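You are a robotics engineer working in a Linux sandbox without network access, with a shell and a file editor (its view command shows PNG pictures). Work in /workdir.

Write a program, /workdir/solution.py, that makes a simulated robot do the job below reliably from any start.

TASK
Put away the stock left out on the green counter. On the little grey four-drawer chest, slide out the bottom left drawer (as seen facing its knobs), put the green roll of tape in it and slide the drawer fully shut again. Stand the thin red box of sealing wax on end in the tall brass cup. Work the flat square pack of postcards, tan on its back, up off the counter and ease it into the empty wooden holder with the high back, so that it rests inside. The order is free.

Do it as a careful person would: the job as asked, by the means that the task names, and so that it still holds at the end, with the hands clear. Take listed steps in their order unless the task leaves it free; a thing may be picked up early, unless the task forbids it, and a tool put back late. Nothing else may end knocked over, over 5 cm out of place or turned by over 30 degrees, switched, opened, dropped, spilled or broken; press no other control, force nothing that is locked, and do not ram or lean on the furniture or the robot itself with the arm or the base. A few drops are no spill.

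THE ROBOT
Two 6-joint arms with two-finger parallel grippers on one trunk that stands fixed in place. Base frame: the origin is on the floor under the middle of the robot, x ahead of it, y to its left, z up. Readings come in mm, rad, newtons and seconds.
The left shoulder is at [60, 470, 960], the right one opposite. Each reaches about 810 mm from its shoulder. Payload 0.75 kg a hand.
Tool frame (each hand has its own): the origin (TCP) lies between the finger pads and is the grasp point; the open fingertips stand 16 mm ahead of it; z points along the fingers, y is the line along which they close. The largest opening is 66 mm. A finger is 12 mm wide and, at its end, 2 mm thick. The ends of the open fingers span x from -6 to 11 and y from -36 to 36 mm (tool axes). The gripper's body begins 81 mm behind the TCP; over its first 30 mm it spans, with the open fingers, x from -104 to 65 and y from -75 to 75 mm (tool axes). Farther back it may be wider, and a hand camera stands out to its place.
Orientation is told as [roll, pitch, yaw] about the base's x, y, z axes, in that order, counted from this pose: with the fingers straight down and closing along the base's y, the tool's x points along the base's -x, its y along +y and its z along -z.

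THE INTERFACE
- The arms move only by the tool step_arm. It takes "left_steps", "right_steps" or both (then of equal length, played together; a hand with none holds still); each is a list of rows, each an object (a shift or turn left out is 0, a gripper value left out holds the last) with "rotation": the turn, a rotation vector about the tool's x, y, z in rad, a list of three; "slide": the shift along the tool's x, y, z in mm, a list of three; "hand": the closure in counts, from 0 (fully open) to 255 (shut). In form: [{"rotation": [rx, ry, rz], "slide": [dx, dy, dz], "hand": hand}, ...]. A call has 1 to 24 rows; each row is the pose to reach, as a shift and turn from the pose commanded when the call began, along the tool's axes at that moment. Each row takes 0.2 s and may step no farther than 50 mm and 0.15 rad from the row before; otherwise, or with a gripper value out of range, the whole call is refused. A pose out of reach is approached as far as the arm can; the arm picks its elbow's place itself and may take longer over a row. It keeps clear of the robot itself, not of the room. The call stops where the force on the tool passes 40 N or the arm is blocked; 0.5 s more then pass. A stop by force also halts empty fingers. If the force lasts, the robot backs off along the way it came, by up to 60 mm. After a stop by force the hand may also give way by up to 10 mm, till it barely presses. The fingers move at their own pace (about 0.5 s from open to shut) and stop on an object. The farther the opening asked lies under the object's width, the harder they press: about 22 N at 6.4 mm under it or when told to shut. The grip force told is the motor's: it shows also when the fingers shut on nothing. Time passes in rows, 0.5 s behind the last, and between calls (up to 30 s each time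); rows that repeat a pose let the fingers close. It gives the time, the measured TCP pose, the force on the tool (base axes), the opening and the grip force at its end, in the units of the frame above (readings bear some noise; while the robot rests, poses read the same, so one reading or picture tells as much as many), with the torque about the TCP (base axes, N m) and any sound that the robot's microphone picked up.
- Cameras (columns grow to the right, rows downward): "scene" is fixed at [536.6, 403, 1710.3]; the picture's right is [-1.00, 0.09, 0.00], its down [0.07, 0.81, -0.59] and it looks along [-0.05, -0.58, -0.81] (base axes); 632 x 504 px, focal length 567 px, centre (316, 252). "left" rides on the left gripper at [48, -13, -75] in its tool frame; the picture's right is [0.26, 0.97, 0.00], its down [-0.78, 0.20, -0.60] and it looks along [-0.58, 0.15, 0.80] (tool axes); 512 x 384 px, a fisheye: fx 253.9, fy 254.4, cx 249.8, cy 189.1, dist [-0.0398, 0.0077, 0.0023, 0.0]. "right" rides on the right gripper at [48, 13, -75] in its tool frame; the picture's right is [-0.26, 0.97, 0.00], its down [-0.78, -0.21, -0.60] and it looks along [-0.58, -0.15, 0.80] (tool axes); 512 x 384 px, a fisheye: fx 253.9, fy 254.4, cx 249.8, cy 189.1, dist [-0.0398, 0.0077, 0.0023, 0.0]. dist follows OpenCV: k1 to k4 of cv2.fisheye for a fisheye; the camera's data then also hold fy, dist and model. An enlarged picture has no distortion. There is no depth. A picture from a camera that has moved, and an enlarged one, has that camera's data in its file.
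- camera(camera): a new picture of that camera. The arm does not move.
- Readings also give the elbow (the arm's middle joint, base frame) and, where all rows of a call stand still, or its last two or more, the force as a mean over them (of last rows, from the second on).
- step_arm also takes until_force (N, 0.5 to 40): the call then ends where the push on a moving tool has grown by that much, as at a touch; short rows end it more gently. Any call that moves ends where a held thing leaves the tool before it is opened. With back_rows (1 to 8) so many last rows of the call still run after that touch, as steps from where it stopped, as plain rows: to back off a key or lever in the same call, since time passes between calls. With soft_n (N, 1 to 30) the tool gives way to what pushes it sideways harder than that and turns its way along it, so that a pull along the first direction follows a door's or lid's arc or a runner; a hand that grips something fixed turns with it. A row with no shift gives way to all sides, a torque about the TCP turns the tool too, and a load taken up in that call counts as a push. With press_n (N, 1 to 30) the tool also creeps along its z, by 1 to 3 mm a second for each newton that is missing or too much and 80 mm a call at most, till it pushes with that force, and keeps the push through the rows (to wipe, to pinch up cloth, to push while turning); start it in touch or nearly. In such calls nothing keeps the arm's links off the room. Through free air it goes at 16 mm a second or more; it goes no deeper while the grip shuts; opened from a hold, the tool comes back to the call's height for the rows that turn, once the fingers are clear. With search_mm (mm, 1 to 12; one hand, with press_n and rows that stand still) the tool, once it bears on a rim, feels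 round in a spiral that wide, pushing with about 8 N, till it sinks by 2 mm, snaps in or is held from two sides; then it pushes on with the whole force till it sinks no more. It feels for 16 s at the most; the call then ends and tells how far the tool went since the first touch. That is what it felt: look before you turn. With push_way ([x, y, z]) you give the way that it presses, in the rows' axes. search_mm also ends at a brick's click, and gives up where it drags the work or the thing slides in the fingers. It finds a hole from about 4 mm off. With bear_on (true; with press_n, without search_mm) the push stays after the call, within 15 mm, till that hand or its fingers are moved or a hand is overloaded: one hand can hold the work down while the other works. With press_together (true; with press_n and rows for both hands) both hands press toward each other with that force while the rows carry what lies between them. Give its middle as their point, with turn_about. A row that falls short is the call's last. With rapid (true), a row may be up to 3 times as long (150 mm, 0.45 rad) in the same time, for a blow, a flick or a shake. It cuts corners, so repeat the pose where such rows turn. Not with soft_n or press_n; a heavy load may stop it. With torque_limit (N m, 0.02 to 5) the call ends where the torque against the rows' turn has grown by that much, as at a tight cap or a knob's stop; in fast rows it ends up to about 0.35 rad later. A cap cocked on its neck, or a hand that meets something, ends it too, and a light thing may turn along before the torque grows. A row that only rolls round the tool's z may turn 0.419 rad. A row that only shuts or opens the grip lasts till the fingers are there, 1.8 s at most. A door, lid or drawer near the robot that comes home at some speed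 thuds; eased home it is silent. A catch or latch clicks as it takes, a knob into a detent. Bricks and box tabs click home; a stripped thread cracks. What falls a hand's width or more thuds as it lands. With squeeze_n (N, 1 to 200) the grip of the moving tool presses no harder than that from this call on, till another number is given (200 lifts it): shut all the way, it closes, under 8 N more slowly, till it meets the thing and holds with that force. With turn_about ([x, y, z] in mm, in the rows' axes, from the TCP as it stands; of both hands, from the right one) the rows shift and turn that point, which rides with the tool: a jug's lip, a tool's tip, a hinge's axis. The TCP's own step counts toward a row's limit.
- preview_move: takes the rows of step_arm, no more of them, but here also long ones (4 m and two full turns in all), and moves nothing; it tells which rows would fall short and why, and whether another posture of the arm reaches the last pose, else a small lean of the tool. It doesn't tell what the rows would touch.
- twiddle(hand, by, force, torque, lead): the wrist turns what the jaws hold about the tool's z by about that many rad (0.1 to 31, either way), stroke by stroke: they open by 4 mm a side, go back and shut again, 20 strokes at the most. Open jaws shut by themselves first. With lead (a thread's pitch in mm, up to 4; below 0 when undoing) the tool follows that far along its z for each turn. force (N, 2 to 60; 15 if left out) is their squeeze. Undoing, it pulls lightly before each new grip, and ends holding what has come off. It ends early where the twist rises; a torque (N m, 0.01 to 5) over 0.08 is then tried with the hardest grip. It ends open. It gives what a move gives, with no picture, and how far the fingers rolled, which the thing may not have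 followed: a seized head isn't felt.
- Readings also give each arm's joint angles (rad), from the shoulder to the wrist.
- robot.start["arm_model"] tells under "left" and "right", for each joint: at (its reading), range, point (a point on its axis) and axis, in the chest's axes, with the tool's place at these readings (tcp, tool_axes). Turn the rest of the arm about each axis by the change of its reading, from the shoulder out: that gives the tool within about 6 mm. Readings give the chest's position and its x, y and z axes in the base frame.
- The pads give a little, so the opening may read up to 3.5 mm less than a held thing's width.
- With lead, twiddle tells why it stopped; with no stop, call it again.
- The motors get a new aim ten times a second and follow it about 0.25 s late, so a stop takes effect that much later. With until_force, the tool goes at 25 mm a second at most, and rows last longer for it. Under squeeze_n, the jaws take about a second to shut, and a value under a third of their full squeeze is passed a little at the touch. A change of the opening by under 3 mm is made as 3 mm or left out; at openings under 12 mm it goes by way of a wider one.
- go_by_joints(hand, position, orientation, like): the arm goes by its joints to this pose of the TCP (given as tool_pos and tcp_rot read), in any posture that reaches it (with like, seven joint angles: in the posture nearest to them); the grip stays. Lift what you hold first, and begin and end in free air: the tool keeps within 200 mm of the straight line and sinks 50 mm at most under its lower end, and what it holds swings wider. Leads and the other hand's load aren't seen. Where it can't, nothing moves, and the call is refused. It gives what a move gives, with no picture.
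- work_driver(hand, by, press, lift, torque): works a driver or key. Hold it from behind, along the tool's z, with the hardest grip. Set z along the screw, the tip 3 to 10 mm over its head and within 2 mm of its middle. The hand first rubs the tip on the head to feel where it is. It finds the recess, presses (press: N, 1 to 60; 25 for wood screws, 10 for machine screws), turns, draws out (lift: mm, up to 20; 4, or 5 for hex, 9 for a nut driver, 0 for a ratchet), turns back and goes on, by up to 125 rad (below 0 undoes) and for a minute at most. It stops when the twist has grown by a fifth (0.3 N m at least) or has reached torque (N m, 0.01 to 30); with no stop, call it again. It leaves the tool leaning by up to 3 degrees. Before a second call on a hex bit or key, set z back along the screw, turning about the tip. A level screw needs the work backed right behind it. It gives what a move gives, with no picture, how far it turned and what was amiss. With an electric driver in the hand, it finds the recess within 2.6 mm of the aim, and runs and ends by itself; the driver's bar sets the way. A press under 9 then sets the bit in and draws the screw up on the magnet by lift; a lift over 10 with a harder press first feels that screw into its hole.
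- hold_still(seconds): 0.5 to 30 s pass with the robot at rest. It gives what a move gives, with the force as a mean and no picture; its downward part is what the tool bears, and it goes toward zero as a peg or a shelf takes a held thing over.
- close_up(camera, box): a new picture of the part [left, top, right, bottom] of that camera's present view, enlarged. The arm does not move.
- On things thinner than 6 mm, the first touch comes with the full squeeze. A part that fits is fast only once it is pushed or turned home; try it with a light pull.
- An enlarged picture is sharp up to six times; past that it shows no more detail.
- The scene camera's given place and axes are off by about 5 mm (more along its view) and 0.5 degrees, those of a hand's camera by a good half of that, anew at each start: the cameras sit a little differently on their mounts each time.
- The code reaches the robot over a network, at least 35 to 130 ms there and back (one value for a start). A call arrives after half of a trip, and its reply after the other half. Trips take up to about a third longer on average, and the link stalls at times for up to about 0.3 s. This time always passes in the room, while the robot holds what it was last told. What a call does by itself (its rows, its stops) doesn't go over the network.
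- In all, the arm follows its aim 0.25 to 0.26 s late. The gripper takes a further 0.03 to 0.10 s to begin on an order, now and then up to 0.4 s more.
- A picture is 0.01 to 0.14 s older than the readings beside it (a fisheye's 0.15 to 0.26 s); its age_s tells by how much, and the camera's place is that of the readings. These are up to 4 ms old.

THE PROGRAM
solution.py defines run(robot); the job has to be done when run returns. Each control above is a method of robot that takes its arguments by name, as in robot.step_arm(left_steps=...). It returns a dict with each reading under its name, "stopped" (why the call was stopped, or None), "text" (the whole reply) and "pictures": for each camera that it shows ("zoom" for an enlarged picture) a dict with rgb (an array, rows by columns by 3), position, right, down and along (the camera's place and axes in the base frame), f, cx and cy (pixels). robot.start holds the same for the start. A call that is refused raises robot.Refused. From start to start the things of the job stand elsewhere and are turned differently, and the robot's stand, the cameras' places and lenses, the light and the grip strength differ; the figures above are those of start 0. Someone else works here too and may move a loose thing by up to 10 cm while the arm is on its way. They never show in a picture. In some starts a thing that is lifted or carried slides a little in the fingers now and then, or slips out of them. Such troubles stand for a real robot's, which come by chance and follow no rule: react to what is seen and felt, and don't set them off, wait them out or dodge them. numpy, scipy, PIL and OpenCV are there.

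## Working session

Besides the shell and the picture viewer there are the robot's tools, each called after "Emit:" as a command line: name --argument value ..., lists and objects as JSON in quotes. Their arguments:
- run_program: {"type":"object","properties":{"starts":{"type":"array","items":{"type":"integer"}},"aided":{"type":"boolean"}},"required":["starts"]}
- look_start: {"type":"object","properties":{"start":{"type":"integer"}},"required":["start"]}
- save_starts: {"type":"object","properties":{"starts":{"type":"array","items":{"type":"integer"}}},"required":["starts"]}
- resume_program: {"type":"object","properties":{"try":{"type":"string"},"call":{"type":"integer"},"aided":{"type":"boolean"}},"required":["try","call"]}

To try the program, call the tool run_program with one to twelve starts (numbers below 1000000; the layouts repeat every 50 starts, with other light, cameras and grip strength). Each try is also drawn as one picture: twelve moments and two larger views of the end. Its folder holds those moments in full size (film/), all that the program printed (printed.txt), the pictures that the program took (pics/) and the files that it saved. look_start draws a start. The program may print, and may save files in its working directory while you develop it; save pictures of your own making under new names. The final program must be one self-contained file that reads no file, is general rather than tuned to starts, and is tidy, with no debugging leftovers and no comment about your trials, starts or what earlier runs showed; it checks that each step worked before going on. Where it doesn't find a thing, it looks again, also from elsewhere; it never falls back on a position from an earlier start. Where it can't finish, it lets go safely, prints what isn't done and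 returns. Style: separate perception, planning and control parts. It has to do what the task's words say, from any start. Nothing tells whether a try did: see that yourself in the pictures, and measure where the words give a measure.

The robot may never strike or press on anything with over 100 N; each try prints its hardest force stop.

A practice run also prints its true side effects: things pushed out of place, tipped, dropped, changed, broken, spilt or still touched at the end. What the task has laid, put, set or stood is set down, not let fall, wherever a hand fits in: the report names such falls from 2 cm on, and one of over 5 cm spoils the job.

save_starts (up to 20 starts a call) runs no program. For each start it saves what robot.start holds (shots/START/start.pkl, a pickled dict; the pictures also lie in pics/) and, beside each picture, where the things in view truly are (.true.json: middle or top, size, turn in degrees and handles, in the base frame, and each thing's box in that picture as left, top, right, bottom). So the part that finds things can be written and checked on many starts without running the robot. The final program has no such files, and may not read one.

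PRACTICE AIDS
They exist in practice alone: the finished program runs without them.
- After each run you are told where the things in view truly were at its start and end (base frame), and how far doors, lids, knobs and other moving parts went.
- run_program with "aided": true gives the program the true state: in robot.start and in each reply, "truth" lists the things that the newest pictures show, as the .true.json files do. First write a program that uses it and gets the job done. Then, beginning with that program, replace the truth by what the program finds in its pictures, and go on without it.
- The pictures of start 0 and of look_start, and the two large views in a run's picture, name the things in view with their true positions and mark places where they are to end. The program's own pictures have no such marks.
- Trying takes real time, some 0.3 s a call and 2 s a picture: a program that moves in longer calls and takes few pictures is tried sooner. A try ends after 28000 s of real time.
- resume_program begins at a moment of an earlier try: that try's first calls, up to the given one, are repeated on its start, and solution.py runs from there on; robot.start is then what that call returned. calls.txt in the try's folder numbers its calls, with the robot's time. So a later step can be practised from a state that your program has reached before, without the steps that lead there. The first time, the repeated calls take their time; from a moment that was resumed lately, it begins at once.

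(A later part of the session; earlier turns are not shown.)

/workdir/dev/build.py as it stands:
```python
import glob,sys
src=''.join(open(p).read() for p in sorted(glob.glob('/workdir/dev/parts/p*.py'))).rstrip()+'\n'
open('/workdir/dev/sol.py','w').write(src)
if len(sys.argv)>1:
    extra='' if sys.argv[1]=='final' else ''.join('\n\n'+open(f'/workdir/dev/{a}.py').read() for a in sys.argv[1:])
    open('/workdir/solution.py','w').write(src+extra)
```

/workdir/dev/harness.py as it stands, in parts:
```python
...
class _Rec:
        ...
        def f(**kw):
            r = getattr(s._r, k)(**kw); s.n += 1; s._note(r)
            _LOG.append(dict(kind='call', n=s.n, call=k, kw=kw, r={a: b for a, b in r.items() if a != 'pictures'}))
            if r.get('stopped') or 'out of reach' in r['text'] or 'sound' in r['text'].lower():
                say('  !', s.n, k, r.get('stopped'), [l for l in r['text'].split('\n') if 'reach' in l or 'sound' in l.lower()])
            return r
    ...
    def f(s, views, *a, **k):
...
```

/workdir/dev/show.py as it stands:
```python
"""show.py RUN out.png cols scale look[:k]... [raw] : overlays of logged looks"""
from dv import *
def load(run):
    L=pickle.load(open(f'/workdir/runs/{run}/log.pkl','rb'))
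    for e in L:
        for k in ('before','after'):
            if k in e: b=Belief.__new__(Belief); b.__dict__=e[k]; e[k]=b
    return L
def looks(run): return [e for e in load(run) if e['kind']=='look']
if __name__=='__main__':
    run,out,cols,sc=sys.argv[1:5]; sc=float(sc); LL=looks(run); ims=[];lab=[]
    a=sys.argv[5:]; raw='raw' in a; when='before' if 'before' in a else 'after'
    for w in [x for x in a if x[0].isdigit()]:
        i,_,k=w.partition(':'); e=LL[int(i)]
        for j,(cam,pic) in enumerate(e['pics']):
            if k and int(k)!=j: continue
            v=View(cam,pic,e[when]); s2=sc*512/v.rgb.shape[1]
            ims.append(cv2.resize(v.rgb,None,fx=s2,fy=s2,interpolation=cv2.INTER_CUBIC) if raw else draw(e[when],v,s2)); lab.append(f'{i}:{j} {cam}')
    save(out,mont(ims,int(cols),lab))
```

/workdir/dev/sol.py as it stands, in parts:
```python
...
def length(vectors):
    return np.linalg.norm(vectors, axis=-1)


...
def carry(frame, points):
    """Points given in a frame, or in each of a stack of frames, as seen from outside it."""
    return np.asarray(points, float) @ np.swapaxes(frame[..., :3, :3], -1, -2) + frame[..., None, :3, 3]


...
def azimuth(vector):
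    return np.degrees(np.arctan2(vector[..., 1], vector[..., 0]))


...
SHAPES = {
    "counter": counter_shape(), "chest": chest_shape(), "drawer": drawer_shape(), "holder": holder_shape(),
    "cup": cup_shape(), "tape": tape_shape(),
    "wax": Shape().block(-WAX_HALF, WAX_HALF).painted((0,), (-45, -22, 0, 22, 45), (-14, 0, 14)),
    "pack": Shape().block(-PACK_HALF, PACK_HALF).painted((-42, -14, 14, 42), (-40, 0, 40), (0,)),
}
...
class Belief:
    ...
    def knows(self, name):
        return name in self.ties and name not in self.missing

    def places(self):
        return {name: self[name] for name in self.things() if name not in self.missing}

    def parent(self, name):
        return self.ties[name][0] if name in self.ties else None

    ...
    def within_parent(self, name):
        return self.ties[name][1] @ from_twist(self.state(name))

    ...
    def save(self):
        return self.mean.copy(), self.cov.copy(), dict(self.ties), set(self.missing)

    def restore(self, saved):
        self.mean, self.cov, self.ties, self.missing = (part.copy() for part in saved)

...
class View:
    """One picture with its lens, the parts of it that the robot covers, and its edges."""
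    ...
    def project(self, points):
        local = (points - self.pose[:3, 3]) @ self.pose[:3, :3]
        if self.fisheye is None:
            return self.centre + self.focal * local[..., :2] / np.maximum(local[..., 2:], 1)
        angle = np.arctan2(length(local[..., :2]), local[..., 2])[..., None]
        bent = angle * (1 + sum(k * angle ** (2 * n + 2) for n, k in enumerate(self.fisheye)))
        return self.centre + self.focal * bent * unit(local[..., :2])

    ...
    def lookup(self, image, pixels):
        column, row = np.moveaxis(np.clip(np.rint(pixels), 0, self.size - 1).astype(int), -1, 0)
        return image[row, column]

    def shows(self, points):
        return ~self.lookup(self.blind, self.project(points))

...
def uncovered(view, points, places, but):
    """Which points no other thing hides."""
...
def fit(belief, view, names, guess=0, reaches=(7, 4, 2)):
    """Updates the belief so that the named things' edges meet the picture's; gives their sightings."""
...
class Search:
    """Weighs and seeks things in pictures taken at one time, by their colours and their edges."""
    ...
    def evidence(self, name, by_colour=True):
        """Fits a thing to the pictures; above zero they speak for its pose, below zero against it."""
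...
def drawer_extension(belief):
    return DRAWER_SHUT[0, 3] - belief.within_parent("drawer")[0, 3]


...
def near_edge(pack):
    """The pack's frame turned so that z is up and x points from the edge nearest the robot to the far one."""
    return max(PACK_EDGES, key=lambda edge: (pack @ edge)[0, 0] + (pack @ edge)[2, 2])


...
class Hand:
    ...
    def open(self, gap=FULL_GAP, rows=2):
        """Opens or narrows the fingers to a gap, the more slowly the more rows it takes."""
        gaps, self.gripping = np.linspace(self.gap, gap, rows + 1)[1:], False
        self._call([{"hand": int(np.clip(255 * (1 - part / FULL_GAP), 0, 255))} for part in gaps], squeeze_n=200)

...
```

```bash
cd /workdir/dev; cat parts/p4*.py
```

```text
# ======================================================================================================
# Perception: finding things anywhere on the counter
# ======================================================================================================

# Lowest and highest brightness, redness and blueness, counted from the counter's own.
COLOURS = {
    "chest": ((-1.1, 0.12, -0.2), (0.5, 0.5, 0.08)),
    "holder": ((-2.2, 0.5, -0.52), (0.15, 1.4, 0.08)),
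    "cup": ((-1.8, 0.05, -1.2), (0.1, 1.45, -0.27)),
    "pack": ((-0.5, 0.05, -0.35), (1.2, 1.15, 0.3)),
    "wax": ((-1.9, 0.6, -0.8), (0.5, 2.4, 0.0)),
    "tape": ((-1.2, 0.04, -0.3), (1.0, 0.55, 0.28)),
}
# The ways a thing can rest on the counter, the usual one first, each with the turns that tell apart.
POSTURES = {
    "chest": [(np.eye(4), range(-20, 21, 5))],
    "holder": [(np.eye(4), range(0, 360, 6))],
    "cup": [(np.eye(4), [0])],
    "pack": [(shift(z=PACK_HALF[2]), range(0, 180, 6))],
    "wax": [(shift(z=WAX_HALF[2]), range(0, 180, 6)), (shift(z=WAX_HALF[0]) @ spin(1, 90), range(0, 180, 6)),
            (shift(z=WAX_HALF[1]) @ spin(0, 90), range(0, 180, 15))],
    "tape": [(shift(z=TAPE_HALF), [0]), (shift(z=TAPE_OUTER) @ spin(0, 90), range(0, 180, 15))],
}
# The ways a dropped thing can lie propped on another, with one edge on the counter.
PROPPED = {
    "wax": [spin(axis, tilt) @ spin(1, 90) for axis, tilt in ((0, 14), (0, 35), (0, 60), (1, 30), (1, 65))],
    "tape": list(spin(0, [25, 55])),
    "pack": list(spin(0, [14, 35, 65])),
}
# Where the stock belongs: the container, the height of its floor, and the x, y, yaws, tilts and turns it may rest at.
HOMES = {
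    "wax": ("cup", CUP_FLOOR, range(-12, 13, 8), range(-12, 13, 8), range(0, 180, 15), (-25, 0, 25), [spin(0, 90)]),
    "tape": ("drawer", DRAWER_FLOOR, range(10, 57, 6), range(-21, 22, 7), range(0, 180, 15), (0, 90), [np.eye(4)]),
    "pack": ("holder", HOLDER_FLOOR, (-3, 3), range(-8, 41, 4), [90], range(10, 171, 5), [np.eye(4), spin(2, 90)]),
}
EVEN_SUPPORT = 0.33
REFUTED, ENOUGH_EVIDENCE, GOOD_EVIDENCE, AMPLE_EVIDENCE = -0.06, 0.12, 0.22, 0.7
NEARBY = 140.0
SQUARE = np.array([15, 15, 0, 0, 0, 0.005])
ASKEW = np.array([8, 8, 6, 0.15, 0.15, 0.15])

# A pose in the parent's frame (None is the base), and the doubt about it; the arguments of Belief.put.
Place = collections.namedtuple("Place", "where doubt parent", defaults=(ON_COUNTER, None))


@functools.cache
def berths(name):
    """Poses, in its container's frame, in which a thing can rest on that container's floor."""
    container, floor, *ranges, turns = HOMES[name]
    x, y, yaw, tilt = grid(*ranges)
    poses = np.concatenate([shift(x, y) @ spin(2, yaw) @ spin(1, tilt) @ turned for turned in turns])
    skins = carry(poses, SHAPES[name].skin)
    lifts = floor - skins[..., 2].min(-1)
    fitting = SHAPES[container].distance(skins + (lifts[:, None, None] + 3) * Z).min(-1) > 1.5
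    return (shift(z=lifts) @ poses)[fitting]


def find_counter(belief, views, xs, ys):
    """Places the counter, which stands square in front of the robot, at the best of these spots for its corner."""
    spots = np.stack(grid(xs, ys, [COUNTER_TOP]), -1)
    scores, tiles = np.zeros(len(spots)), spots[:, 0] // 50 * 1000 + spots[:, 1] // 50
    for view, tile in itertools.product(views, np.unique(tiles)):
        group = spots[tiles == tile]
        points, ways = own_outline(view, SHAPES["counter"], pose(group.mean(0)))
        pixels = view.project(points + (group - group.mean(0))[:, None])
        match = view.edge_match(pixels, view.normals(points, ways), 3)
        lengthwise = np.abs(ways[:, 1]) > 0.5
        shown = ~view.lookup(view.blind, pixels[:, lengthwise])
        scores[tiles == tile] += match[:, lengthwise].sum(1) / (shown.sum(1) + 20) + match[:, ~lengthwise].sum(1) / 50
    belief.put("counter", pose(spots[scores.argmax()]), SQUARE)


def relative_tones(belief, view):
    """The picture's tones less those of the bare counter in it, or None if hardly any of that shows."""
    top = carry(belief["counter"], np.stack(grid(np.arange(10, 400, 15), np.arange(100, 940, 15), [0.5]), -1))
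    top = top[view.shows(top)]
    bare = top[uncovered(view, top, belief.places(), None)]
    tones = cv2.blur(view.tones, (3, 3))
    return tones - np.median(view.lookup(tones, view.project(bare)), axis=0) if len(bare) > 15 else None


class Search:
    """Weighs and seeks things in pictures taken at one time, by their colours and their edges."""

    def __init__(self, belief, views):
        self.belief, self.views = belief, views
        self.tones = {view: relative_tones(belief, view) for view in views}

    def coloured(self, view, name):
        low, high = COLOURS[name]
        return ((self.tones[view] > low) & (self.tones[view] < high)).all(-1)

    def evidence(self, name, by_colour=True):
        """Fits a thing to the pictures; above zero they speak for its pose, below zero against it."""
        total = 0.0
        for view in self.views:
            sighting = fit(self.belief, view, [name], reaches=(5, 2)).get(name)
            if sighting is None:
                continue
            merit = sighting.support
            if by_colour and self.tones[view] is not None:
                points = carry(self.belief[name], SHAPES[name].paint)
                points = points[view.shows(points) & uncovered(view, points, self.belief.places(), name)]
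                if len(points) > 2:
                    merit *= min(1, 0.3 + view.lookup(self.coloured(view, name), view.project(points)).mean())
            breadth = np.linalg.eigvalsh(np.cov(view.project(sighting.points).T))[0]
            total += sighting.share * min(1, len(sighting.points) / 25) * min(1, breadth / 16) * (merit - EVEN_SUPPORT)
        return total

    def weigh(self, name, place=None):
        """The evidence for a thing's believed place, or for another, and that place refined; the belief is kept."""
        before = self.belief.save()
        if place:
            self.belief.put(name, *place)
        parent = self.belief.parent(name)
        doubt = place.doubt if place else LET_GO if parent else ON_COUNTER
        for view in self.views if doubt is not ON_COUNTER else ():
            best_fit(self.belief, view, [name])
        evidence = self.evidence(name)
        place = Place(self.belief.within_parent(name), doubt, parent)
        self.belief.restore(before)
        return evidence, place

    def choose(self, name, places):
        """Puts a thing at the likeliest of these places, the first being favoured, and gives the evidence for it."""
        before, outcomes = self.belief.save(), []
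        for place in places:
            self.belief.restore(before)
            self.belief.put(name, *place)
            for view in self.views:
                best_fit(self.belief, view, [name])
            outcomes.append((self.evidence(name, by_colour=False) - 0.08 * bool(outcomes), self.belief.save()))
            if outcomes[0][0] > AMPLE_EVIDENCE / 2:
                break
        evidence, after = max(outcomes, key=lambda outcome: outcome[0])
        self.belief.restore(after)
        return evidence

    def seek(self, name, tumbled):
        """The best evidence for any resting place of a thing, and that place."""
        places = self._on_counter(name, POSTURES[name][:None if tumbled else 1], ON_COUNTER)
        if tumbled and self.belief.knows(HOMES[name][0]):
            places += [place for view in self.views for place in self._berths(view, name)]
        return self._likeliest(name, places)

    def seek_propped(self, name):
        """Like seek, for a thing that lies askew on another; that is rare, so it counts less."""
        postures = [(shift(z=-carry(turned, SHAPES[name].skin)[:, 2].min()) @ turned, range(0, 360, 8))
                    for turned in PROPPED[name]]
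        evidence, place = self._likeliest(name, self._on_counter(name, postures, ASKEW))
        return evidence - ENOUGH_EVIDENCE, place

    def _likeliest(self, name, places):
        """Places far from where the thing was last count less."""
        belief, outcomes = self.belief, [(0.0, None)]
        last = belief[name][:3, 3] if name in belief.ties else None
        for evidence, place in (self.weigh(name, place) for place in places):
            point = (belief[place.parent] @ place.where if place.parent else place.where)[:3, 3]
            outcomes.append((evidence - 0.15 * (last is not None and length((point - last)[:2]) > NEARBY), place))
        return max(outcomes, key=lambda outcome: outcome[0])

    def _on_counter(self, name, postures, doubt):
        return [Place(where, doubt) for view in self.views if self.tones[view] is not None
                for posture in postures for where in self._candidates(view, name, *posture)]

    def _berths(self, view, name, count=3):
        view.pose = self.belief[view.camera + " camera"]
        container = HOMES[name][0]
        frame = self.belief[container]
        walls = {part: self.belief[part] for part in (container, self.belief.parent(container)) if part}
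        if not view.shows(carry(frame, SHAPES[container].skin)).any():
            return []
        scores = []
        for where in berths(name):
            points, ways = own_outline(view, SHAPES[name], frame @ where)
            seen = view.shows(points) & uncovered(view, points, walls, name)
            match = view.edge_match(view.project(points), view.normals(points, ways), 2.5 / view.pixel_size(frame[:3, 3]))
            scores.append(match[seen].sum() / (seen.sum() + 0.2 * len(seen)))
        return [Place(berths(name)[best], LET_GO, container) for best in np.argsort(scores)[::-1][:count]]

    def _candidates(self, view, name, posture, yaws, count=3):
        view.pose = self.belief[view.camera + " camera"]
        spots = carry(self.belief["counter"], np.stack(grid(np.arange(0, 520, 4), np.arange(60, 940, 4), [0]), -1))
        hidden = view.blind.copy()
        others = {other: where for other, where in self.belief.places().items() if other != name}
        for other, where in others.items():
            if other != "counter":
                hidden |= view.silhouette(SHAPES[other], where)
        coloured = self.coloured(view, name) & ~hidden
        probes = posture[:3, 3] + np.array([[-18, 0, 0], [0, 0, 0], [18, 0, 0]]) if name == "tape" else \
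            carry(posture, SHAPES[name].paint.mean(0, keepdims=True))
        spots = spots[view.lookup(coloured, view.project(spots[:, None] + probes)).any(1)]
        for other, where in others.items():
            spots = spots[SHAPES[other].distance(carry(inverse(where), spots + 15 * Z)) > 6]
        found = [entry for yaw in yaws
                 for entry in self._score(view, SHAPES[name], spin(2, yaw) @ posture, spots, coloured, hidden)]
        chosen = []
        for _, where in sorted(found, key=lambda entry: -entry[0]):
            if len(chosen) < count and all(max(np.array(apart(where, other)) / (15, 0.3)) > 1 for other in chosen):
                chosen.append(where)
        return chosen

    @staticmethod
    def _score(view, shape, posture, spots, coloured, hidden):
        """The best spot for a posture, and its score, in each part of the counter that has the thing's colour."""
        pixels = view.project(spots[:, None] + carry(posture, shape.paint))
        share = view.lookup(coloured, pixels).mean(1) / np.maximum(1 - view.lookup(hidden, pixels).mean(1), 0.4)
        spots, share = spots[share > 0.65], share[share > 0.65]
        tiles = spots[:, 0] // 80 * 1000 + spots[:, 1] // 80
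        for tile in np.unique(tiles):
            group = spots[tiles == tile]
            middle = group.mean(0)
            points, ways = own_outline(view, shape, pose(middle) @ posture, spacing=7)
            match = view.edge_match(view.project(points + (group - middle)[:, None]), view.normals(points, ways),
                                    3.5 / view.pixel_size(middle))
            scores = match.mean(1) + 0.2 * share[tiles == tile]
            yield scores.max(), pose(group[scores.argmax()]) @ posture


class Eyes:
    """Takes pictures and keeps the belief in line with them."""

    def __init__(self, robot, belief):
        self.robot, self.belief = robot, belief
        self.tumbled = set()

    def first_look(self):
        """Finds the counter and the things in the start's pictures and calibrates the hand cameras on the fingers."""
        belief, pictures = self.belief, self.robot.start["pictures"]
        for side in ARMS:
            best_fit(belief, View(side, pictures[side], belief), [side])
        views = [View(camera, pictures[camera], belief) for camera in ("scene", *ARMS)]
        untouched = belief.save()
        find_counter(belief, views[:1], np.arange(150, 450, 5), np.arange(-900, -350, 5))
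        self.take_in(views[:1], COLOURS)
        self.track(views[1:])
        x, y = belief["counter"][:2, 3]
        find_counter(belief, views, x + np.arange(-72, 73, 4), y + np.arange(-150, 150, 4))
        places = belief.places()
        belief.restore(untouched)
        for name, where in places.items():
            belief.put(name, where, SQUARE if name == "counter" else ON_COUNTER)
        self.take_in(views, COLOURS)

    def look(self, *cameras, closely=None, watch=()):
        """Looks with the cameras and gives the views; "close-up" is the scene camera enlarged on a point."""
        views = [self.view(camera, closely) for camera in cameras]
        self.take_in(views, watch)
        return views

    def look_for(self, name, *cameras, closely=None):
        """Like look, but seeks one thing all over the pictures and gives the evidence for where it then is."""
        return self.take_in([self.view(camera, closely) for camera in cameras], [name])[name]

    def locate(self, views, name, places):
        """Settles where a thing is that doesn't simply lie on the counter; see Search.choose."""
        return Search(self.belief, views).choose(name, places)

    def view(self, camera, closely=None):
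        if camera != "close-up":
            return View(camera, self.robot.camera(camera=camera)["pictures"][camera], self.belief)
        whole = View("scene", self.robot.start["pictures"]["scene"], self.belief)
        half = np.minimum(np.array([175, 140]) / whole.pixel_size(closely), whole.size / 2)
        middle = np.clip(whole.project(closely), half, whole.size - half)
        reply = self.robot.close_up(camera="scene", box=[int(edge) for edge in np.r_[middle - half, middle + half]])
        return View("scene", reply["pictures"]["zoom"], self.belief)

    def track(self, views):
        """Fits all known things to each picture, leaving out those that it doesn't bear out; gives their names."""
        belief, doubtful = self.belief, set()
        for view in views:
            before = belief.save()
            parts = best_fit(belief, view, list(belief.places()))
            weak = {name for name, part in parts.items() if part.support < EVEN_SUPPORT}
            if weak:
                belief.restore(before)
                best_fit(belief, view, [name for name in parts if name not in weak])
            doubtful |= weak
        return doubtful

    def take_in(self, views, watch=()):
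        """Updates the belief. Watched, doubtful and missing things are sought anew; gives the evidence for each."""
        belief, before = self.belief, self.belief.save()
        doubtful = self.track(views)
        search, evidence, changes = Search(belief, views), {}, {}
        for name in COLOURS:
            if name not in watch and (belief.parent(name) or belief.knows(name) and name not in doubtful):
                continue
            evidence[name], place = search.weigh(name) if name in belief.ties else (0.0, None)
            if name not in watch and belief.knows(name) and evidence[name] > REFUTED:
                continue
            enough = ENOUGH_EVIDENCE if name in watch else GOOD_EVIDENCE
            better, elsewhere = search.seek(name, name in self.tumbled)
            if name in watch and name in self.tumbled and max(better, evidence[name]) < AMPLE_EVIDENCE:
                better, elsewhere = max((better, elsewhere), search.seek_propped(name), key=lambda outcome: outcome[0])
            if better > max(enough, 1.15 * evidence[name] + 0.04):
                evidence[name], changes[name] = better, elsewhere
                belief.put(name, *elsewhere)
            elif evidence[name] > enough and name in belief.missing:
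                changes[name] = place
                belief.put(name, *place)
            elif evidence[name] < REFUTED and belief.knows(name):
                changes[name] = None
                belief.missing.add(name)
        if changes:
            belief.restore(before)
            for name, place in changes.items():
                if place:
                    belief.put(name, *place)
                else:
                    belief.missing.add(name)
            self.track(views)
        return evidence
```

View /tmp/a.png

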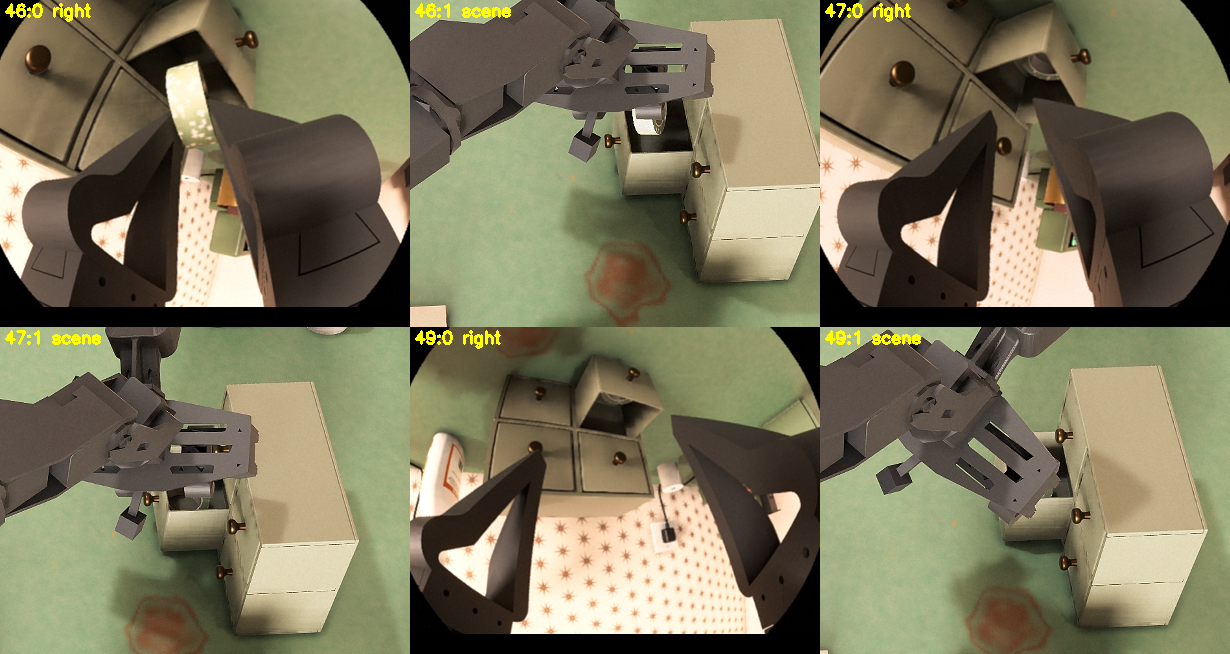

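```bash
cd /workdir/dev; python3 build.py; cat > /tmp/t.py <<'E'
import sys; sys.path.insert(0,'/workdir/dev')
from show import *
LL=looks('024_start1007')
for i in (47,48,49):
    e=LL[i]; b=e['after']; print(i,b.parent('tape'),b.within_parent('tape')[:3,3],b['tape'][2,2])
    for cam,pic in e['pics']:
        v=View(cam,pic,b); s=Search(b,[v]); sv=b.save()
        a=s.evidence('tape'); b.restore(sv); c=s.evidence('tape',False); b.restore(sv)
        sg=fit(b,v,['tape'],reaches=(5,2)).get('tape'); b.restore(sv)
        pts=carry(b['tape'],SHAPES['tape'].paint); pts=pts[v.shows(pts)&uncovered(v,pts,b.places(),'tape')]
        print('  ',cam,round(a,2),round(c,2),sg and (round(sg.support,2),round(sg.share,2),len(sg.points)),len(pts), np.median(v.lookup(s.tones[v],v.project(pts)),0) if len(pts) and s.tones[v] is not None else None)
E
./py /tmp/t.py; ./py show.py 024_start1007 /tmp/a.png 3 1.0 47 48:1 49:0
```

```text
47 drawer [23.72  6.84 16.29] 0.9988745658501862
   right 0.1 0.1 (0.71, 0.27, 29) 2 [-0.39  0.34  0.08]
   scene 0.07 0.07 (0.82, 0.17, 22) 0 None
48 drawer [23.81  7.05 16.42] 0.9994550114512507
   scene 0.1 0.1 (0.64, 0.46, 17) 4 [-0.73  0.35  0.03]
   scene 0.23 0.23 (0.82, 0.46, 61) 4 [-0.86  0.38 -0.03]
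   left 0.0 0.0 None 0 None
   right 0.0 0.0 None 0 None
49 drawer [23.82  7.09 16.39] 0.9994198243456084
   right 0.03 0.03 (0.63, 0.2, 16) 1 [-0.25  0.36  0.08]
   scene 0.0 0.0 None 0 None
```

View /tmp/a.png

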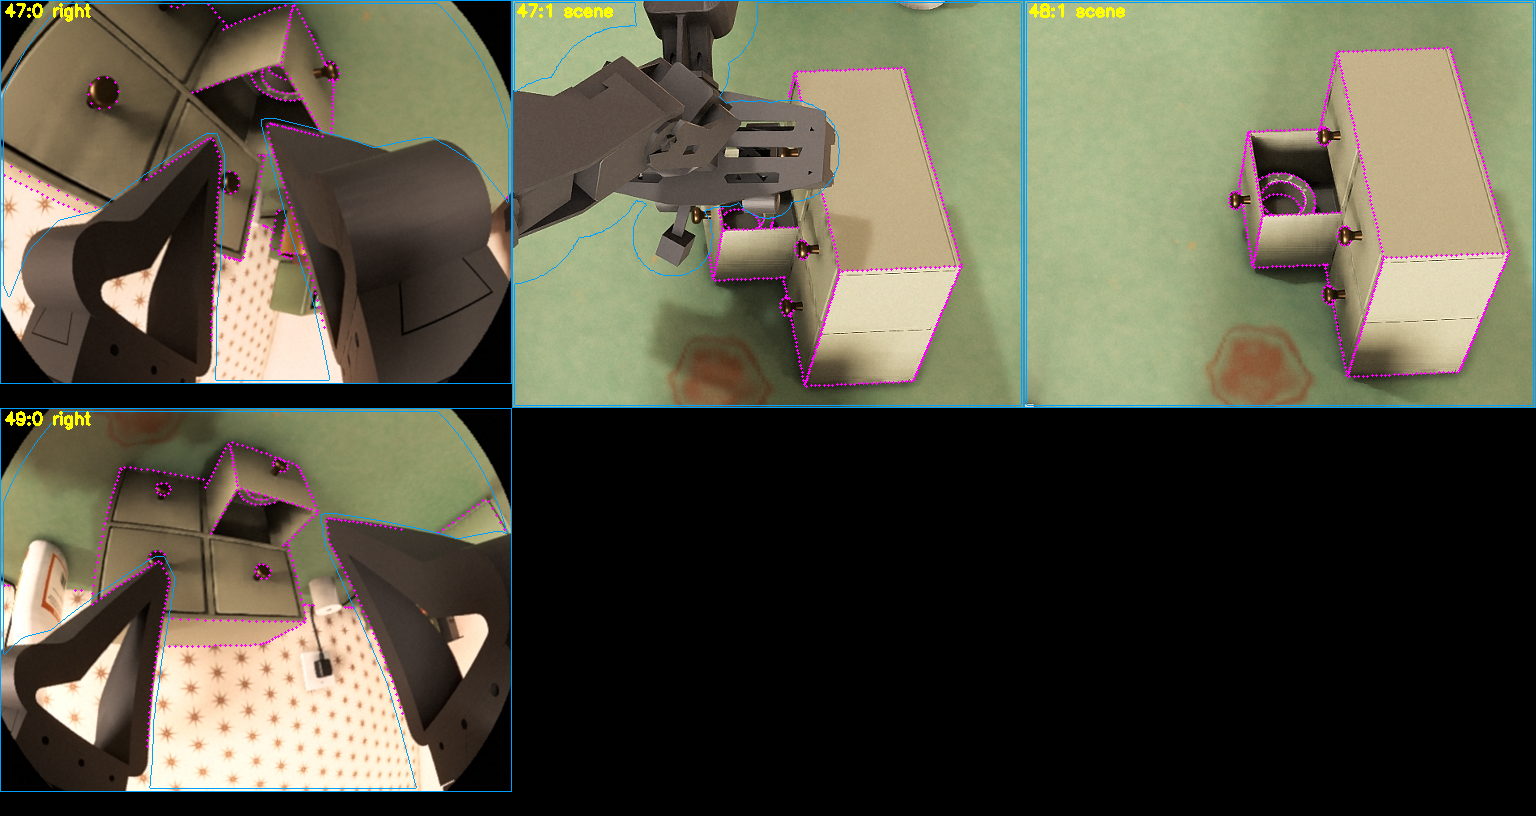

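```bash
cd /workdir/dev; cat > /tmp/t.py <<'E'
import sys; sys.path.insert(0,'/workdir/dev')
from show import *
LL=looks(sys.argv[1]); last=None
for e in LL:
    b=e['after']
    if not b.knows('chest'): continue
    p=b['chest'][:3,3]
    if last is None or length(p-last)>1.5: print(e['i'],p,round(float(azimuth(b['chest'][:3,0])),1), drawer_extension(b) if 'drawer' in b.ties else ''); last=p
E
./py /tmp/t.py 024_start1025; grep -n "" ../runs/024_start1025/out.txt | sed -n '60,85p;125,165p' | cut -c1-170
```

```text
0 [551.19 -67.58 860.  ] 0.1 
1 [549.77 -68.37 860.03] 0.0 
3 [549.86 -66.41 859.98] 0.2 
11 [548.73 -67.7  860.06] 0.4 
27 [551.92 -66.67 860.04] -0.4 50.598821605514985
51 [557.89 -63.65 859.98] -3.1 7.086924336683744
68 [557.74 -65.19 860.  ] -3.3 0.3682264983507295
60:== slide_drawer 50.0 (call 59)
61:== find chest (call 59)
62:look 23 call 63 take_in ['scene', 'scene', 'left', 'right'] 3.1s {'chest': 1.02}  
63:== with_room tape  (call 63)
64:PLAN take the knob: 116 ['right', 0, 33, 0] 1.3s
65:== reach drawer right (call 63)
66:  r 65 rows 20 to [446.7 -28.2 934.9] err [-1.1  1.4  0.2] F [ -7. -15.   2.] gap 36.1 
67:look 24 call 67 take_in ['right', 'scene'] 0.4s {}  
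68:  r 68 rows 6 to [477.  -27.8 915.6] err [0.3 1.  1.1] F [ -9. -13.   4.] gap 36.1 
69:look 25 call 69 take_in ['right'] 0.1s {}  
70:  r 70 rows 5 to [494.5 -28.1 904.5] err [-1.8  2.4 -0.9] F [-12. -13.   3.] gap 36.1 
71:  r 71 rows 1 to [494.6 -28.1 904.4] err [-1.3  1.3  0.2] F [-2. -0. -2.] gap 36.1 
72:  r 72 rows 1 to [494.6 -28.1 904.4] err [-1.3  1.3  0.2] F [ 2.  9. -1.] gap 36.1 
73:  r 73 rows 1 to [494.6 -28.1 904.4] err [-0.4  0.5  0.2] F [ 2. 10. -1.] gap 36.1 
74:look 26 call 74 take_in ['right'] 0.3s {}  
75:  r 75 rows 1 to [495.1 -27.6 904.5] err [-0.5  0.3 -1.4] F [ 6. 15. -6.] gap 36.1 
76:  r 76 rows 1 to [495.2 -27.6 904.5] err [-0.4  0.1 -1.4] F [-0.  1. -2.] gap 36.1 
77:  r 77 rows 1 to [495.1 -27.6 904.5] err [ 0.1  0.4 -0. ] F [ 7. 10. -1.] gap 36.1 
78:== shut 10 (call 77)
79:   gap 11.2
80:  r 79 rows 17 to [443.9 -28.1 904.3] err [-0.3  1.3  1. ] F [11. 18. -6.] gap 11.2 touch
81:== leave_knob right right (call 79)
82:  r 81 rows 5 to [405.1 -28.4 928.8] err [-0.9 -1.1 -2.9] F [ 5. 12. -7.] gap 36.3 touch
83:look 27 call 83 take_in ['right', 'scene'] 0.8s {}  
84:look 28 call 83 locate ['right', 'scene'] 0.1s ('drawer', 8, 0.72, '[-86.6  38.1   0.1   1. ]')  
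85:== with_room tape  (call 83)
125:look 40 call 120 locate ['right', 'scene'] 0.2s ('tape', 10, 0.37, '[ 3.5  0.3 25.9  1. ]')  
126:== set_in right  (call 120)
127:PLAN put the tape into the drawer: 12 [-45, 27, -7, 42, 57, 3, -2, 57] 25.3s
128:  r 121 rows 16 to [461.5 -40.7 974.2] err [-1.1 -1.5 -2.6] F [-12. -14.  -4.] gap 14.1 
129:look 41 call 123 take_in ['right', 'scene'] 1.3s {}  
130:look 42 call 123 locate ['right', 'scene'] 3.2s ('tape', 10, 0.21, '[ 4.5  0.2 25.6  1. ]')  
131:PLAN put the tape into the drawer: 14 [-45, 25, -6, 44, 57, -5, -10, 56] 21.2s
132:  r 124 rows 1 to [458.5 -34.2 975.1] err [ 0.4 -2.1 -2.8] F [-12. -13.  -3.] gap 14.1 
133:look 43 call 126 take_in ['right', 'scene'] 0.8s {}  
134:look 44 call 126 locate ['right', 'scene'] 0.3s ('tape', 10, 0.43, '[ 4.3  0.2 26.   1. ]')  
135:  r 127 rows 4 to [467.5 -36.4 963.6] err [ 0.2 -1.7 -1.3] F [-12. -11.  -0.] gap 14.1 
136:  r 128 rows 1 to [467.7 -36.2 963.3] err [0.  0.1 0.1] F [10.  8.  2.] gap 14.1 
137:look 45 call 130 take_in ['right', 'scene'] 1.7s {'chest': 0.31}  
138:look 46 call 130 locate ['right', 'scene'] 0.4s ('tape', 10, 0.44, '[ 4.4  0.2 25.5  1. ]')  
139:  r 131 rows 9 to [486.4 -40.3 933.7] err [0.2 0.3 3.1] F [-4. -1.  7.] gap 14.1 touch
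140:== let_go right 20.1 (call 131)
141:== confirm right tape (call 132)
142:  r 133 rows 9 to [468.2 -61.8 975.1] err [ 0.  -0.9 -1.4] F [15. 13. -2.] gap 21.1 touch
143:look 47 call 135 take_in ['right', 'scene'] 9.5s {'tape': 0.51}  
144:== shut_drawer (call 135)
145:== slide_drawer 0 (call 135)
146:== with_room tape  (call 135)
147:PLAN rest the arm: 160 [260, 290, 1100] 0.1s
148:  r 136 rows 16 to [ 262.2 -288.6 1099.8] err [-0.9 -0.1  1.1] F [9. 7. 5.] gap 21.1 
149:PLAN take the knob: 116 ['right', 0, 33, 0] 2.5s
150:== reach drawer right (call 137)
151:  r 139 rows 19 to [398.4 -27.1 936.4] err [-2.1  0.1 -1.6] F [ -5. -15.   3.] gap 36.1 
152:look 48 call 141 take_in ['right', 'scene'] 1.4s {}  
153:  r 142 rows 7 to [432.5 -26.4 916. ] err [-0.9 -2.  -1.1] F [ -8. -14.   2.] gap 36.1 
154:look 49 call 143 take_in ['right'] 0.3s {}  
155:  r 144 rows 6 to [450.1 -27.1 904.1] err [ 0.5 -0.8  0.2] F [ -9. -13.   4.] gap 36.1 
156:look 50 call 145 take_in ['right'] 0.3s {}  
157:  r 146 rows 1 to [452.  -26.7 904.1] err [-0.6  0.4 -1. ] F [ -7. -14.   2.] gap 36.1 
158:== shut 10 (call 146)
159:   gap 11.0
160:  r 148 rows 18 to [506.1 -27.  903.5] err [-2.3  2.6 -0.3] F [-14. -17.   3.] gap 11.0 touch
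161:== leave_knob right right (call 148)
162:  r 150 rows 5 to [465.9 -22.7 927. ] err [-0.3 -0.7 -1.9] F [12. 17. -6.] gap 36.5 touch
163:look 51 call 152 take_in ['right', 'scene'] 1.1s {}  
164:look 52 call 152 locate ['right', 'scene'] 0.2s ('drawer', 8, 0.36, '[-36.4  38.    0.1   1. ]')  
165:== stow_pack (call 152)
```

```bash
cd /workdir/dev; cat > /tmp/t.py <<'E'
import sys,glob; sys.path.insert(0,'/workdir/dev')
from show import *
for d in sorted(glob.glob('/workdir/runs/0*')):
    run=d.split('/')[-1]
    try: txt=open(d+'/out.txt').read()
    except OSError: continue
    if 'shove pack' not in txt and 'drag' not in txt: continue
    if run.startswith('023'): continue
    try: LL=looks(run)
    except Exception as x: print(run,'?',x); continue
    last=None;o=[]
    for e in LL:
        b=e['after']
        if not b.knows('pack') or b.parent('pack'): continue
        p=b['pack'][:3,3]; f=b['pack']@near_edge(b['pack'])
        if last is None or length(p-last)>6: o.append(f"{e['i']}:({p[0]-b['counter'][0,3]:.0f},{p[1]:.0f},{azimuth(f[:3,0]):.0f}°)"); last=p
    print(run,' '.join(o))
E
./py /tmp/t.py; grep -n "" ../runs/024_start1025/out.txt | sed -n '170,225p' | cut -c1-170
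```

```text
016_start39 ? Ran out of input
018_start114 0:(32,-214,-0°) 1:(32,-208,0°) 66:(67,-143,1°) 71:(29,-189,-0°)
022_start134 0:(37,-161,0°) 1:(33,-159,0°) 57:(63,-99,-2°) 62:(36,-167,-4°)
022_start148 2:(33,-163,-0°) 58:(93,-105,0°) 62:(31,-181,-1°)
024_start1025 0:(30,-207,0°) 56:(90,-191,2°) 60:(30,-191,0°)
170:== find holder (call 158)
171:look 54 call 162 take_in ['scene', 'scene', 'left', 'right'] 4.4s {'holder': 0.74}  
172:== with_room pack  (call 162)
173:PLAN take the pack: 96 ['right', -90, -90, -2, 34, -4, -4] 4.1s
174:== peel_pack right   (call 162)
175:== reach pack right  (call 162)
176:  r 164 rows 19 to [ 189.7 -201.9  889.5] err [ 1.5 -0.4 -0. ] F [0. 2. 6.] gap 37.8 
177:look 55 call 166 take_in ['right', 'scene'] 3.3s {'pack': -0.57} {'pack'} 
178:SETBACK the pack has moved
179:== recover (call 166)
180:  r 167 rows 9 to [ 168.8 -202.3  934.4] err [-0.1  0.6  1.6] F [  2.   1. -10.] gap 37.8 touch
181:== stow_pack (call 167)
182:== find pack (call 167)
183:PLAN rest the arm: 160 [260, 290, 1100] 0.1s
184:  r 168 rows 17 to [ 261.3 -289.7 1099.8] err [-1.2 -2.   1.8] F [ 0.  2. -7.] gap 37.8 
185:look 56 call 173 take_in ['scene', 'scene', 'left', 'right'] 7.1s {'pack': 1.99}  
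186:== find holder (call 173)
187:look 57 call 177 take_in ['scene', 'scene', 'left', 'right'] 8.4s {'holder': 0.7}  
188:== with_room pack  (call 177)
189:SETBACK there is no room to take the pack
190:== make_handy pack (call 177)
191:PLAN draw the pack to the edge: 112 ['right', -190, 0, 80] 11.7s
192:== shove pack right (call 177)
193:  r 179 rows 10 to [ 335.1 -190.3  921.9] err [0.6 0.8 1.7] F [-9. -7.  0.] gap 49.7 
194:look 58 call 180 take_in ['right'] 0.6s {}  
195:  r 181 rows 13 to [ 332.  -188.5  887.5] err [-0.2 -1.9 -1.3] F [1. 0. 8.] gap 49.7 
196:  r 182 rows 1 to [ 332.3 -188.5  886.5] err [-0.6  0.4  0. ] F [-2. -2. -2.] gap 49.7 
197:look 59 call 183 take_in ['right'] 0.1s {}  
198:  r 184 rows 3 to [ 331.7 -188.4  877.5] err [2.2 2.2 7.2] F [ 1.  2. 23.] gap 49.7 touch
199:  r 185 rows 21 to [ 267.  -187.6  877.6] err [5.5 1.9 8.5] F [11.  8.  6.] gap 49.5 touch
200:  r 186 rows 7 to [ 267.4 -188.   922. ] err [ 0.5 -0.2  1.5] F [  2.   0. -10.] gap 49.7 touch
201:== find pack (call 186)
202:PLAN rest the arm: 160 [260, 290, 1100] 0.0s
203:  r 187 rows 8 to [ 259.7 -288.2 1098.8] err [ 0.5 -1.4  2.4] F [ 2.  2. -7.] gap 49.7 
204:look 60 call 192 take_in ['scene', 'scene', 'left', 'right'] 6.9s {'pack': 1.52}  
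205:PLAN take the pack: 96 ['right', 90, 90, 2, 35, -4, 4] 7.7s
206:== peel_pack right   (call 192)
207:== reach pack right  (call 192)
208:  r 195 rows 20 to [ 193.6 -196.8  890. ] err [ 0.7 -1.9  1.2] F [2. 1. 4.] gap 38.7 
209:look 61 call 197 take_in ['right', 'scene'] 0.7s {}  
210:  r 198 rows 4 to [ 207.8 -197.   876.3] err [-0.6 -0.5 -0.8] F [-2.  2.  7.] gap 38.7 
211:look 62 call 199 take_in ['right'] 0.2s {}  
212:  r 200 rows 4 to [ 219.3 -194.1  869.4] err [ 0.3  1.4 -0. ] F [-2. -8.  5.] gap 38.7 
213:  r 201 rows 1 to [ 219.4 -194.   869.5] err [ 0.2  1.4 -0.1] F [ 2.  7. -5.] gap 38.7 
214:  r 202 rows 1 to [ 219.4 -194.   869.5] err [ 0.9 -0.5  0.7] F [ 2.  2. -3.] gap 38.7 
215:look 63 call 203 take_in ['right'] 0.2s {}  
216:  r 204 rows 1 to [ 219.4 -193.4  869.4] err [-0.7  0.3  0.3] F [ 0.  7. -2.] gap 38.7 
217:== shut 6 (call 204)
218:   gap 20.5
219:  r 206 rows 14 to [ 232.6 -193.4  921.6] err [ 0.2 -0.5  0.2] F [  0.   1. -10.] gap 6.2 touch
220:== shut (call 206)
221:   gap 6.2
222:  r 208 rows 5 to [ 232.8 -193.7  946.7] err [-0.4 -1.3  0.8] F [  1.   2. -10.] gap 5.9 touch
223:look 64 call 210 take_in ['right', 'scene'] 0.6s {}  
224:look 65 call 210 locate ['right', 'scene'] 0.1s ('pack', 10, 0.66, '[ 1.8  0.2 56.8  1. ]')  
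225:== set_in right  (call 210)
```

```bash
cd /workdir/dev; cat ed.py; cat pl.py; cat parts/p1*.py | sed -n 1,115p
```

```text
def sub(p,*pairs):
    p='/workdir/dev/'+p; s=open(p).read()
    for a,b in zip(pairs[::2],pairs[1::2]):
        assert s.count(a)==1,(p,a,s.count(a))
        s=s.replace(a,b)
    open(p,'w').write(s)
def cut(p,a,b,new):
    """replace from marker a up to (not including) marker b"""
    p='/workdir/dev/'+p; s=open(p).read(); assert s.count(a)==1,(a,s.count(a))
    i=s.index(a); j=s.index(b,i) if b else len(s)
    open(p,'w').write(s[:i]+new+s[j:])
"""pl.py wax|pack|tape|drag starts... : offline plans on true layouts"""
from dv import *
import sol
REP=[]
_bp=sol.best_plan
def bp(what,merit,bounds,*ch,**kw):
    t0=time.time()
    try: v=_bp(what,merit,bounds,*ch,**kw)
    except Setback: REP.append(f'FAIL({what})'); raise
    m=merit(*v[:len(ch)],*np.array(v[len(ch):])[:,None])[0]
    REP.append(f"{what.split()[0]}:{m:.0f} {[x if isinstance(x,str) else round(float(x)) for x in v if not isinstance(x,np.ndarray)]}".replace(', ',',').replace("'",'')); return v
sol.best_plan=bp
def rest(b,side): n=len(REP); b.motors[side]=ARMS[side].solve(plan_rest(b,side)); del REP[n:]
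def world(s):
    b=Belief(start(s))
    for k,P in true_poses(truth(s)).items(): b.put(k,P)
    if not b.knows('cup'): b.put('cup',pickle.load(open(f'/workdir/dev/cache/{s}.pkl','rb'))['cup'])
    b.put('drawer',DRAWER_SHUT,[.3]*6,'chest')
    for side in ARMS: rest(b,side)
    REP.clear(); return b
def take(b,name,g,grip=None):
    grip=g.grip if grip is None else grip
    b.motors[g.side]=ARMS[g.side].solve(raised(b[name]@g.grip,40)); b.gap[g.side]=g.width; b.put(name,inverse(grip),[1]*6,g.side)
def relay(b,name,g):
    take(b,name,g); T=plan_put_down(b,g.side); b.put(name,T@inverse(g.grip)); rest(b,g.side)
def wax(b):
    try: g=plan_wax_grasp(b,GOOD_MERIT)
    except NoRoom:
        try: relay(b,'wax',plan_wax_lift(b))
        except NoRoom: pass
        g=plan_wax_grasp(b)
    take(b,'wax',g); plan_wax_setting(b,g.side)
def pack(b):
    for k in ('wax','tape'): del b.ties[k]
    try: g,l,h=plan_pack_grasp(b,GOOD_MERIT)
    except NoRoom:
        try: side,T=plan_pack_drag(b); b.put('pack',T[-2]@inverse(T[2])@b['pack'])
        except NoRoom: pass
        g,l,h=plan_pack_grasp(b)
    take(b,'pack',g,h); plan_pack_setting(b,g.side)
def knob(b):
    try: plan_knob_grasp(b,50,GOOD_MERIT)
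    except NoRoom:
        if cup_before_drawer(b):
            side,T=plan_cup_push(b); M=T[-2]@inverse(T[2])
            for k in ('cup','wax'): b.put(k,M@b[k])
        plan_knob_grasp(b,50)
def tape(b):
    b.put('wax',b['cup']@shift(z=58)@spin(0,90)); knob(b); b.put('drawer',drawer_at(50),[.3]*6,'chest')
    try: g=plan_tape_grasp(b,GOOD_MERIT)
    except NoRoom:
        try: relay(b,'tape',plan_tape_grasp(b,any_arm=True))
        except NoRoom: pass
        g=plan_tape_grasp(b)
    take(b,'tape',g); T,g2=plan_handover(b,'left')
    b.motors['left']=ARMS['left'].solve(T); take(b,'tape',g2); rest(b,'left'); plan_posting(b,'right')
if __name__=='__main__':
  f=globals()[sys.argv[1]]
  for s in [int(a) for a in sys.argv[2:]]:
    if s==46: continue
    try: b=world(s); f(b)
    except Setback: pass
    except KeyError as e: REP.append(f'no {e}')
    print(s,*REP,flush=True)
"""Puts the stock on the shop counter away: wax into the cup, tape into the drawer, cards into the holder.

Parts, in order: geometry, the models of robot and things, perception, planning, control, the job.
Lengths are in mm, angles in rad unless a name says degrees; poses are 4 x 4 matrices in the base frame.
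"""
import collections
import contextlib
import functools
import itertools

import cv2
import numpy as np
from scipy.spatial.transform import Rotation


class Setback(Exception):
    """A step did not work out; the job may look again and retry it."""


class NoRoom(Setback):
    """As things stand, no good way was found to do a step."""


class Slipped(Setback):
    """A held thing has come loose."""


class NotFound(Setback):
    """A thing was not found from any place."""


# ======================================================================================================
# Geometry
# ======================================================================================================

X, Y, Z = np.eye(3)
inverse = np.linalg.inv


def length(vectors):
    return np.linalg.norm(vectors, axis=-1)


def unit(vectors):
    return vectors / (length(vectors)[..., None] + 1e-12)


def pose(place=(0, 0, 0), rotation=np.eye(3)):
    """A pose, or a stack of them if either argument is a stack."""
    place, rotation = np.asarray(place, float), np.asarray(rotation, float)
    result = np.zeros(np.broadcast_shapes(place.shape[:-1], rotation.shape[:-2]) + (4, 4))
    result[..., :3, :3], result[..., :3, 3], result[..., 3, 3] = rotation, place, 1
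    return result


def shift(x=0, y=0, z=0):
    return pose(np.stack(np.broadcast_arrays(x, y, z), -1))


def turn(axis, angle):
    """Rotation matrices about the coordinate axis numbered 0, 1 or 2."""
    angle = np.asarray(angle, float)
    i, j = (axis + 1) % 3, (axis + 2) % 3
    result = np.zeros(angle.shape + (3, 3))
    result[..., axis, axis] = 1
    result[..., i, i] = result[..., j, j] = np.cos(angle)
    result[..., j, i], result[..., i, j] = np.sin(angle), -np.sin(angle)
    return result


def spin(axis, degrees):
    return pose(rotation=turn(axis, np.radians(degrees)))


def carry(frame, points):
    """Points given in a frame, or in each of a stack of frames, as seen from outside it."""
    return np.asarray(points, float) @ np.swapaxes(frame[..., :3, :3], -1, -2) + frame[..., None, :3, 3]


def from_twist(twist):
    return pose(twist[:3], Rotation.from_rotvec(twist[3:]).as_matrix())


def to_twist(frame):
    return np.r_[frame[:3, 3], Rotation.from_matrix(frame[:3, :3]).as_rotvec()]


def adjoint(frame):
    """Maps a twist in the frame's axes to the same twist about the outer origin."""
    rotation = frame[:3, :3]
    return np.block([[rotation, np.cross(frame[:3, 3], rotation.T).T], [np.zeros((3, 3)), rotation]])


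def apart(first, second):
    """Distance and angle between two poses."""
    twist = to_twist(inverse(first) @ second)
    return length(twist[:3]), length(twist[3:])


def between(first, last, step=6.0):
    """Evenly spaced poses along the straight way from the first (left out) to the last."""
    twist = to_twist(inverse(first) @ last)
    count = int(max(length(twist[:3]), 200 * length(twist[3:])) / step) + 1
    return np.array([first @ from_twist(twist * k / count) for k in range(1, count + 1)])


def azimuth(vector):
    return np.degrees(np.arctan2(vector[..., 1], vector[..., 0]))


def grid(*axes):
    """All combinations of the axes' values, one array for each axis."""
    return [values.ravel() for values in np.meshgrid(*axes, indexing="ij")]
```

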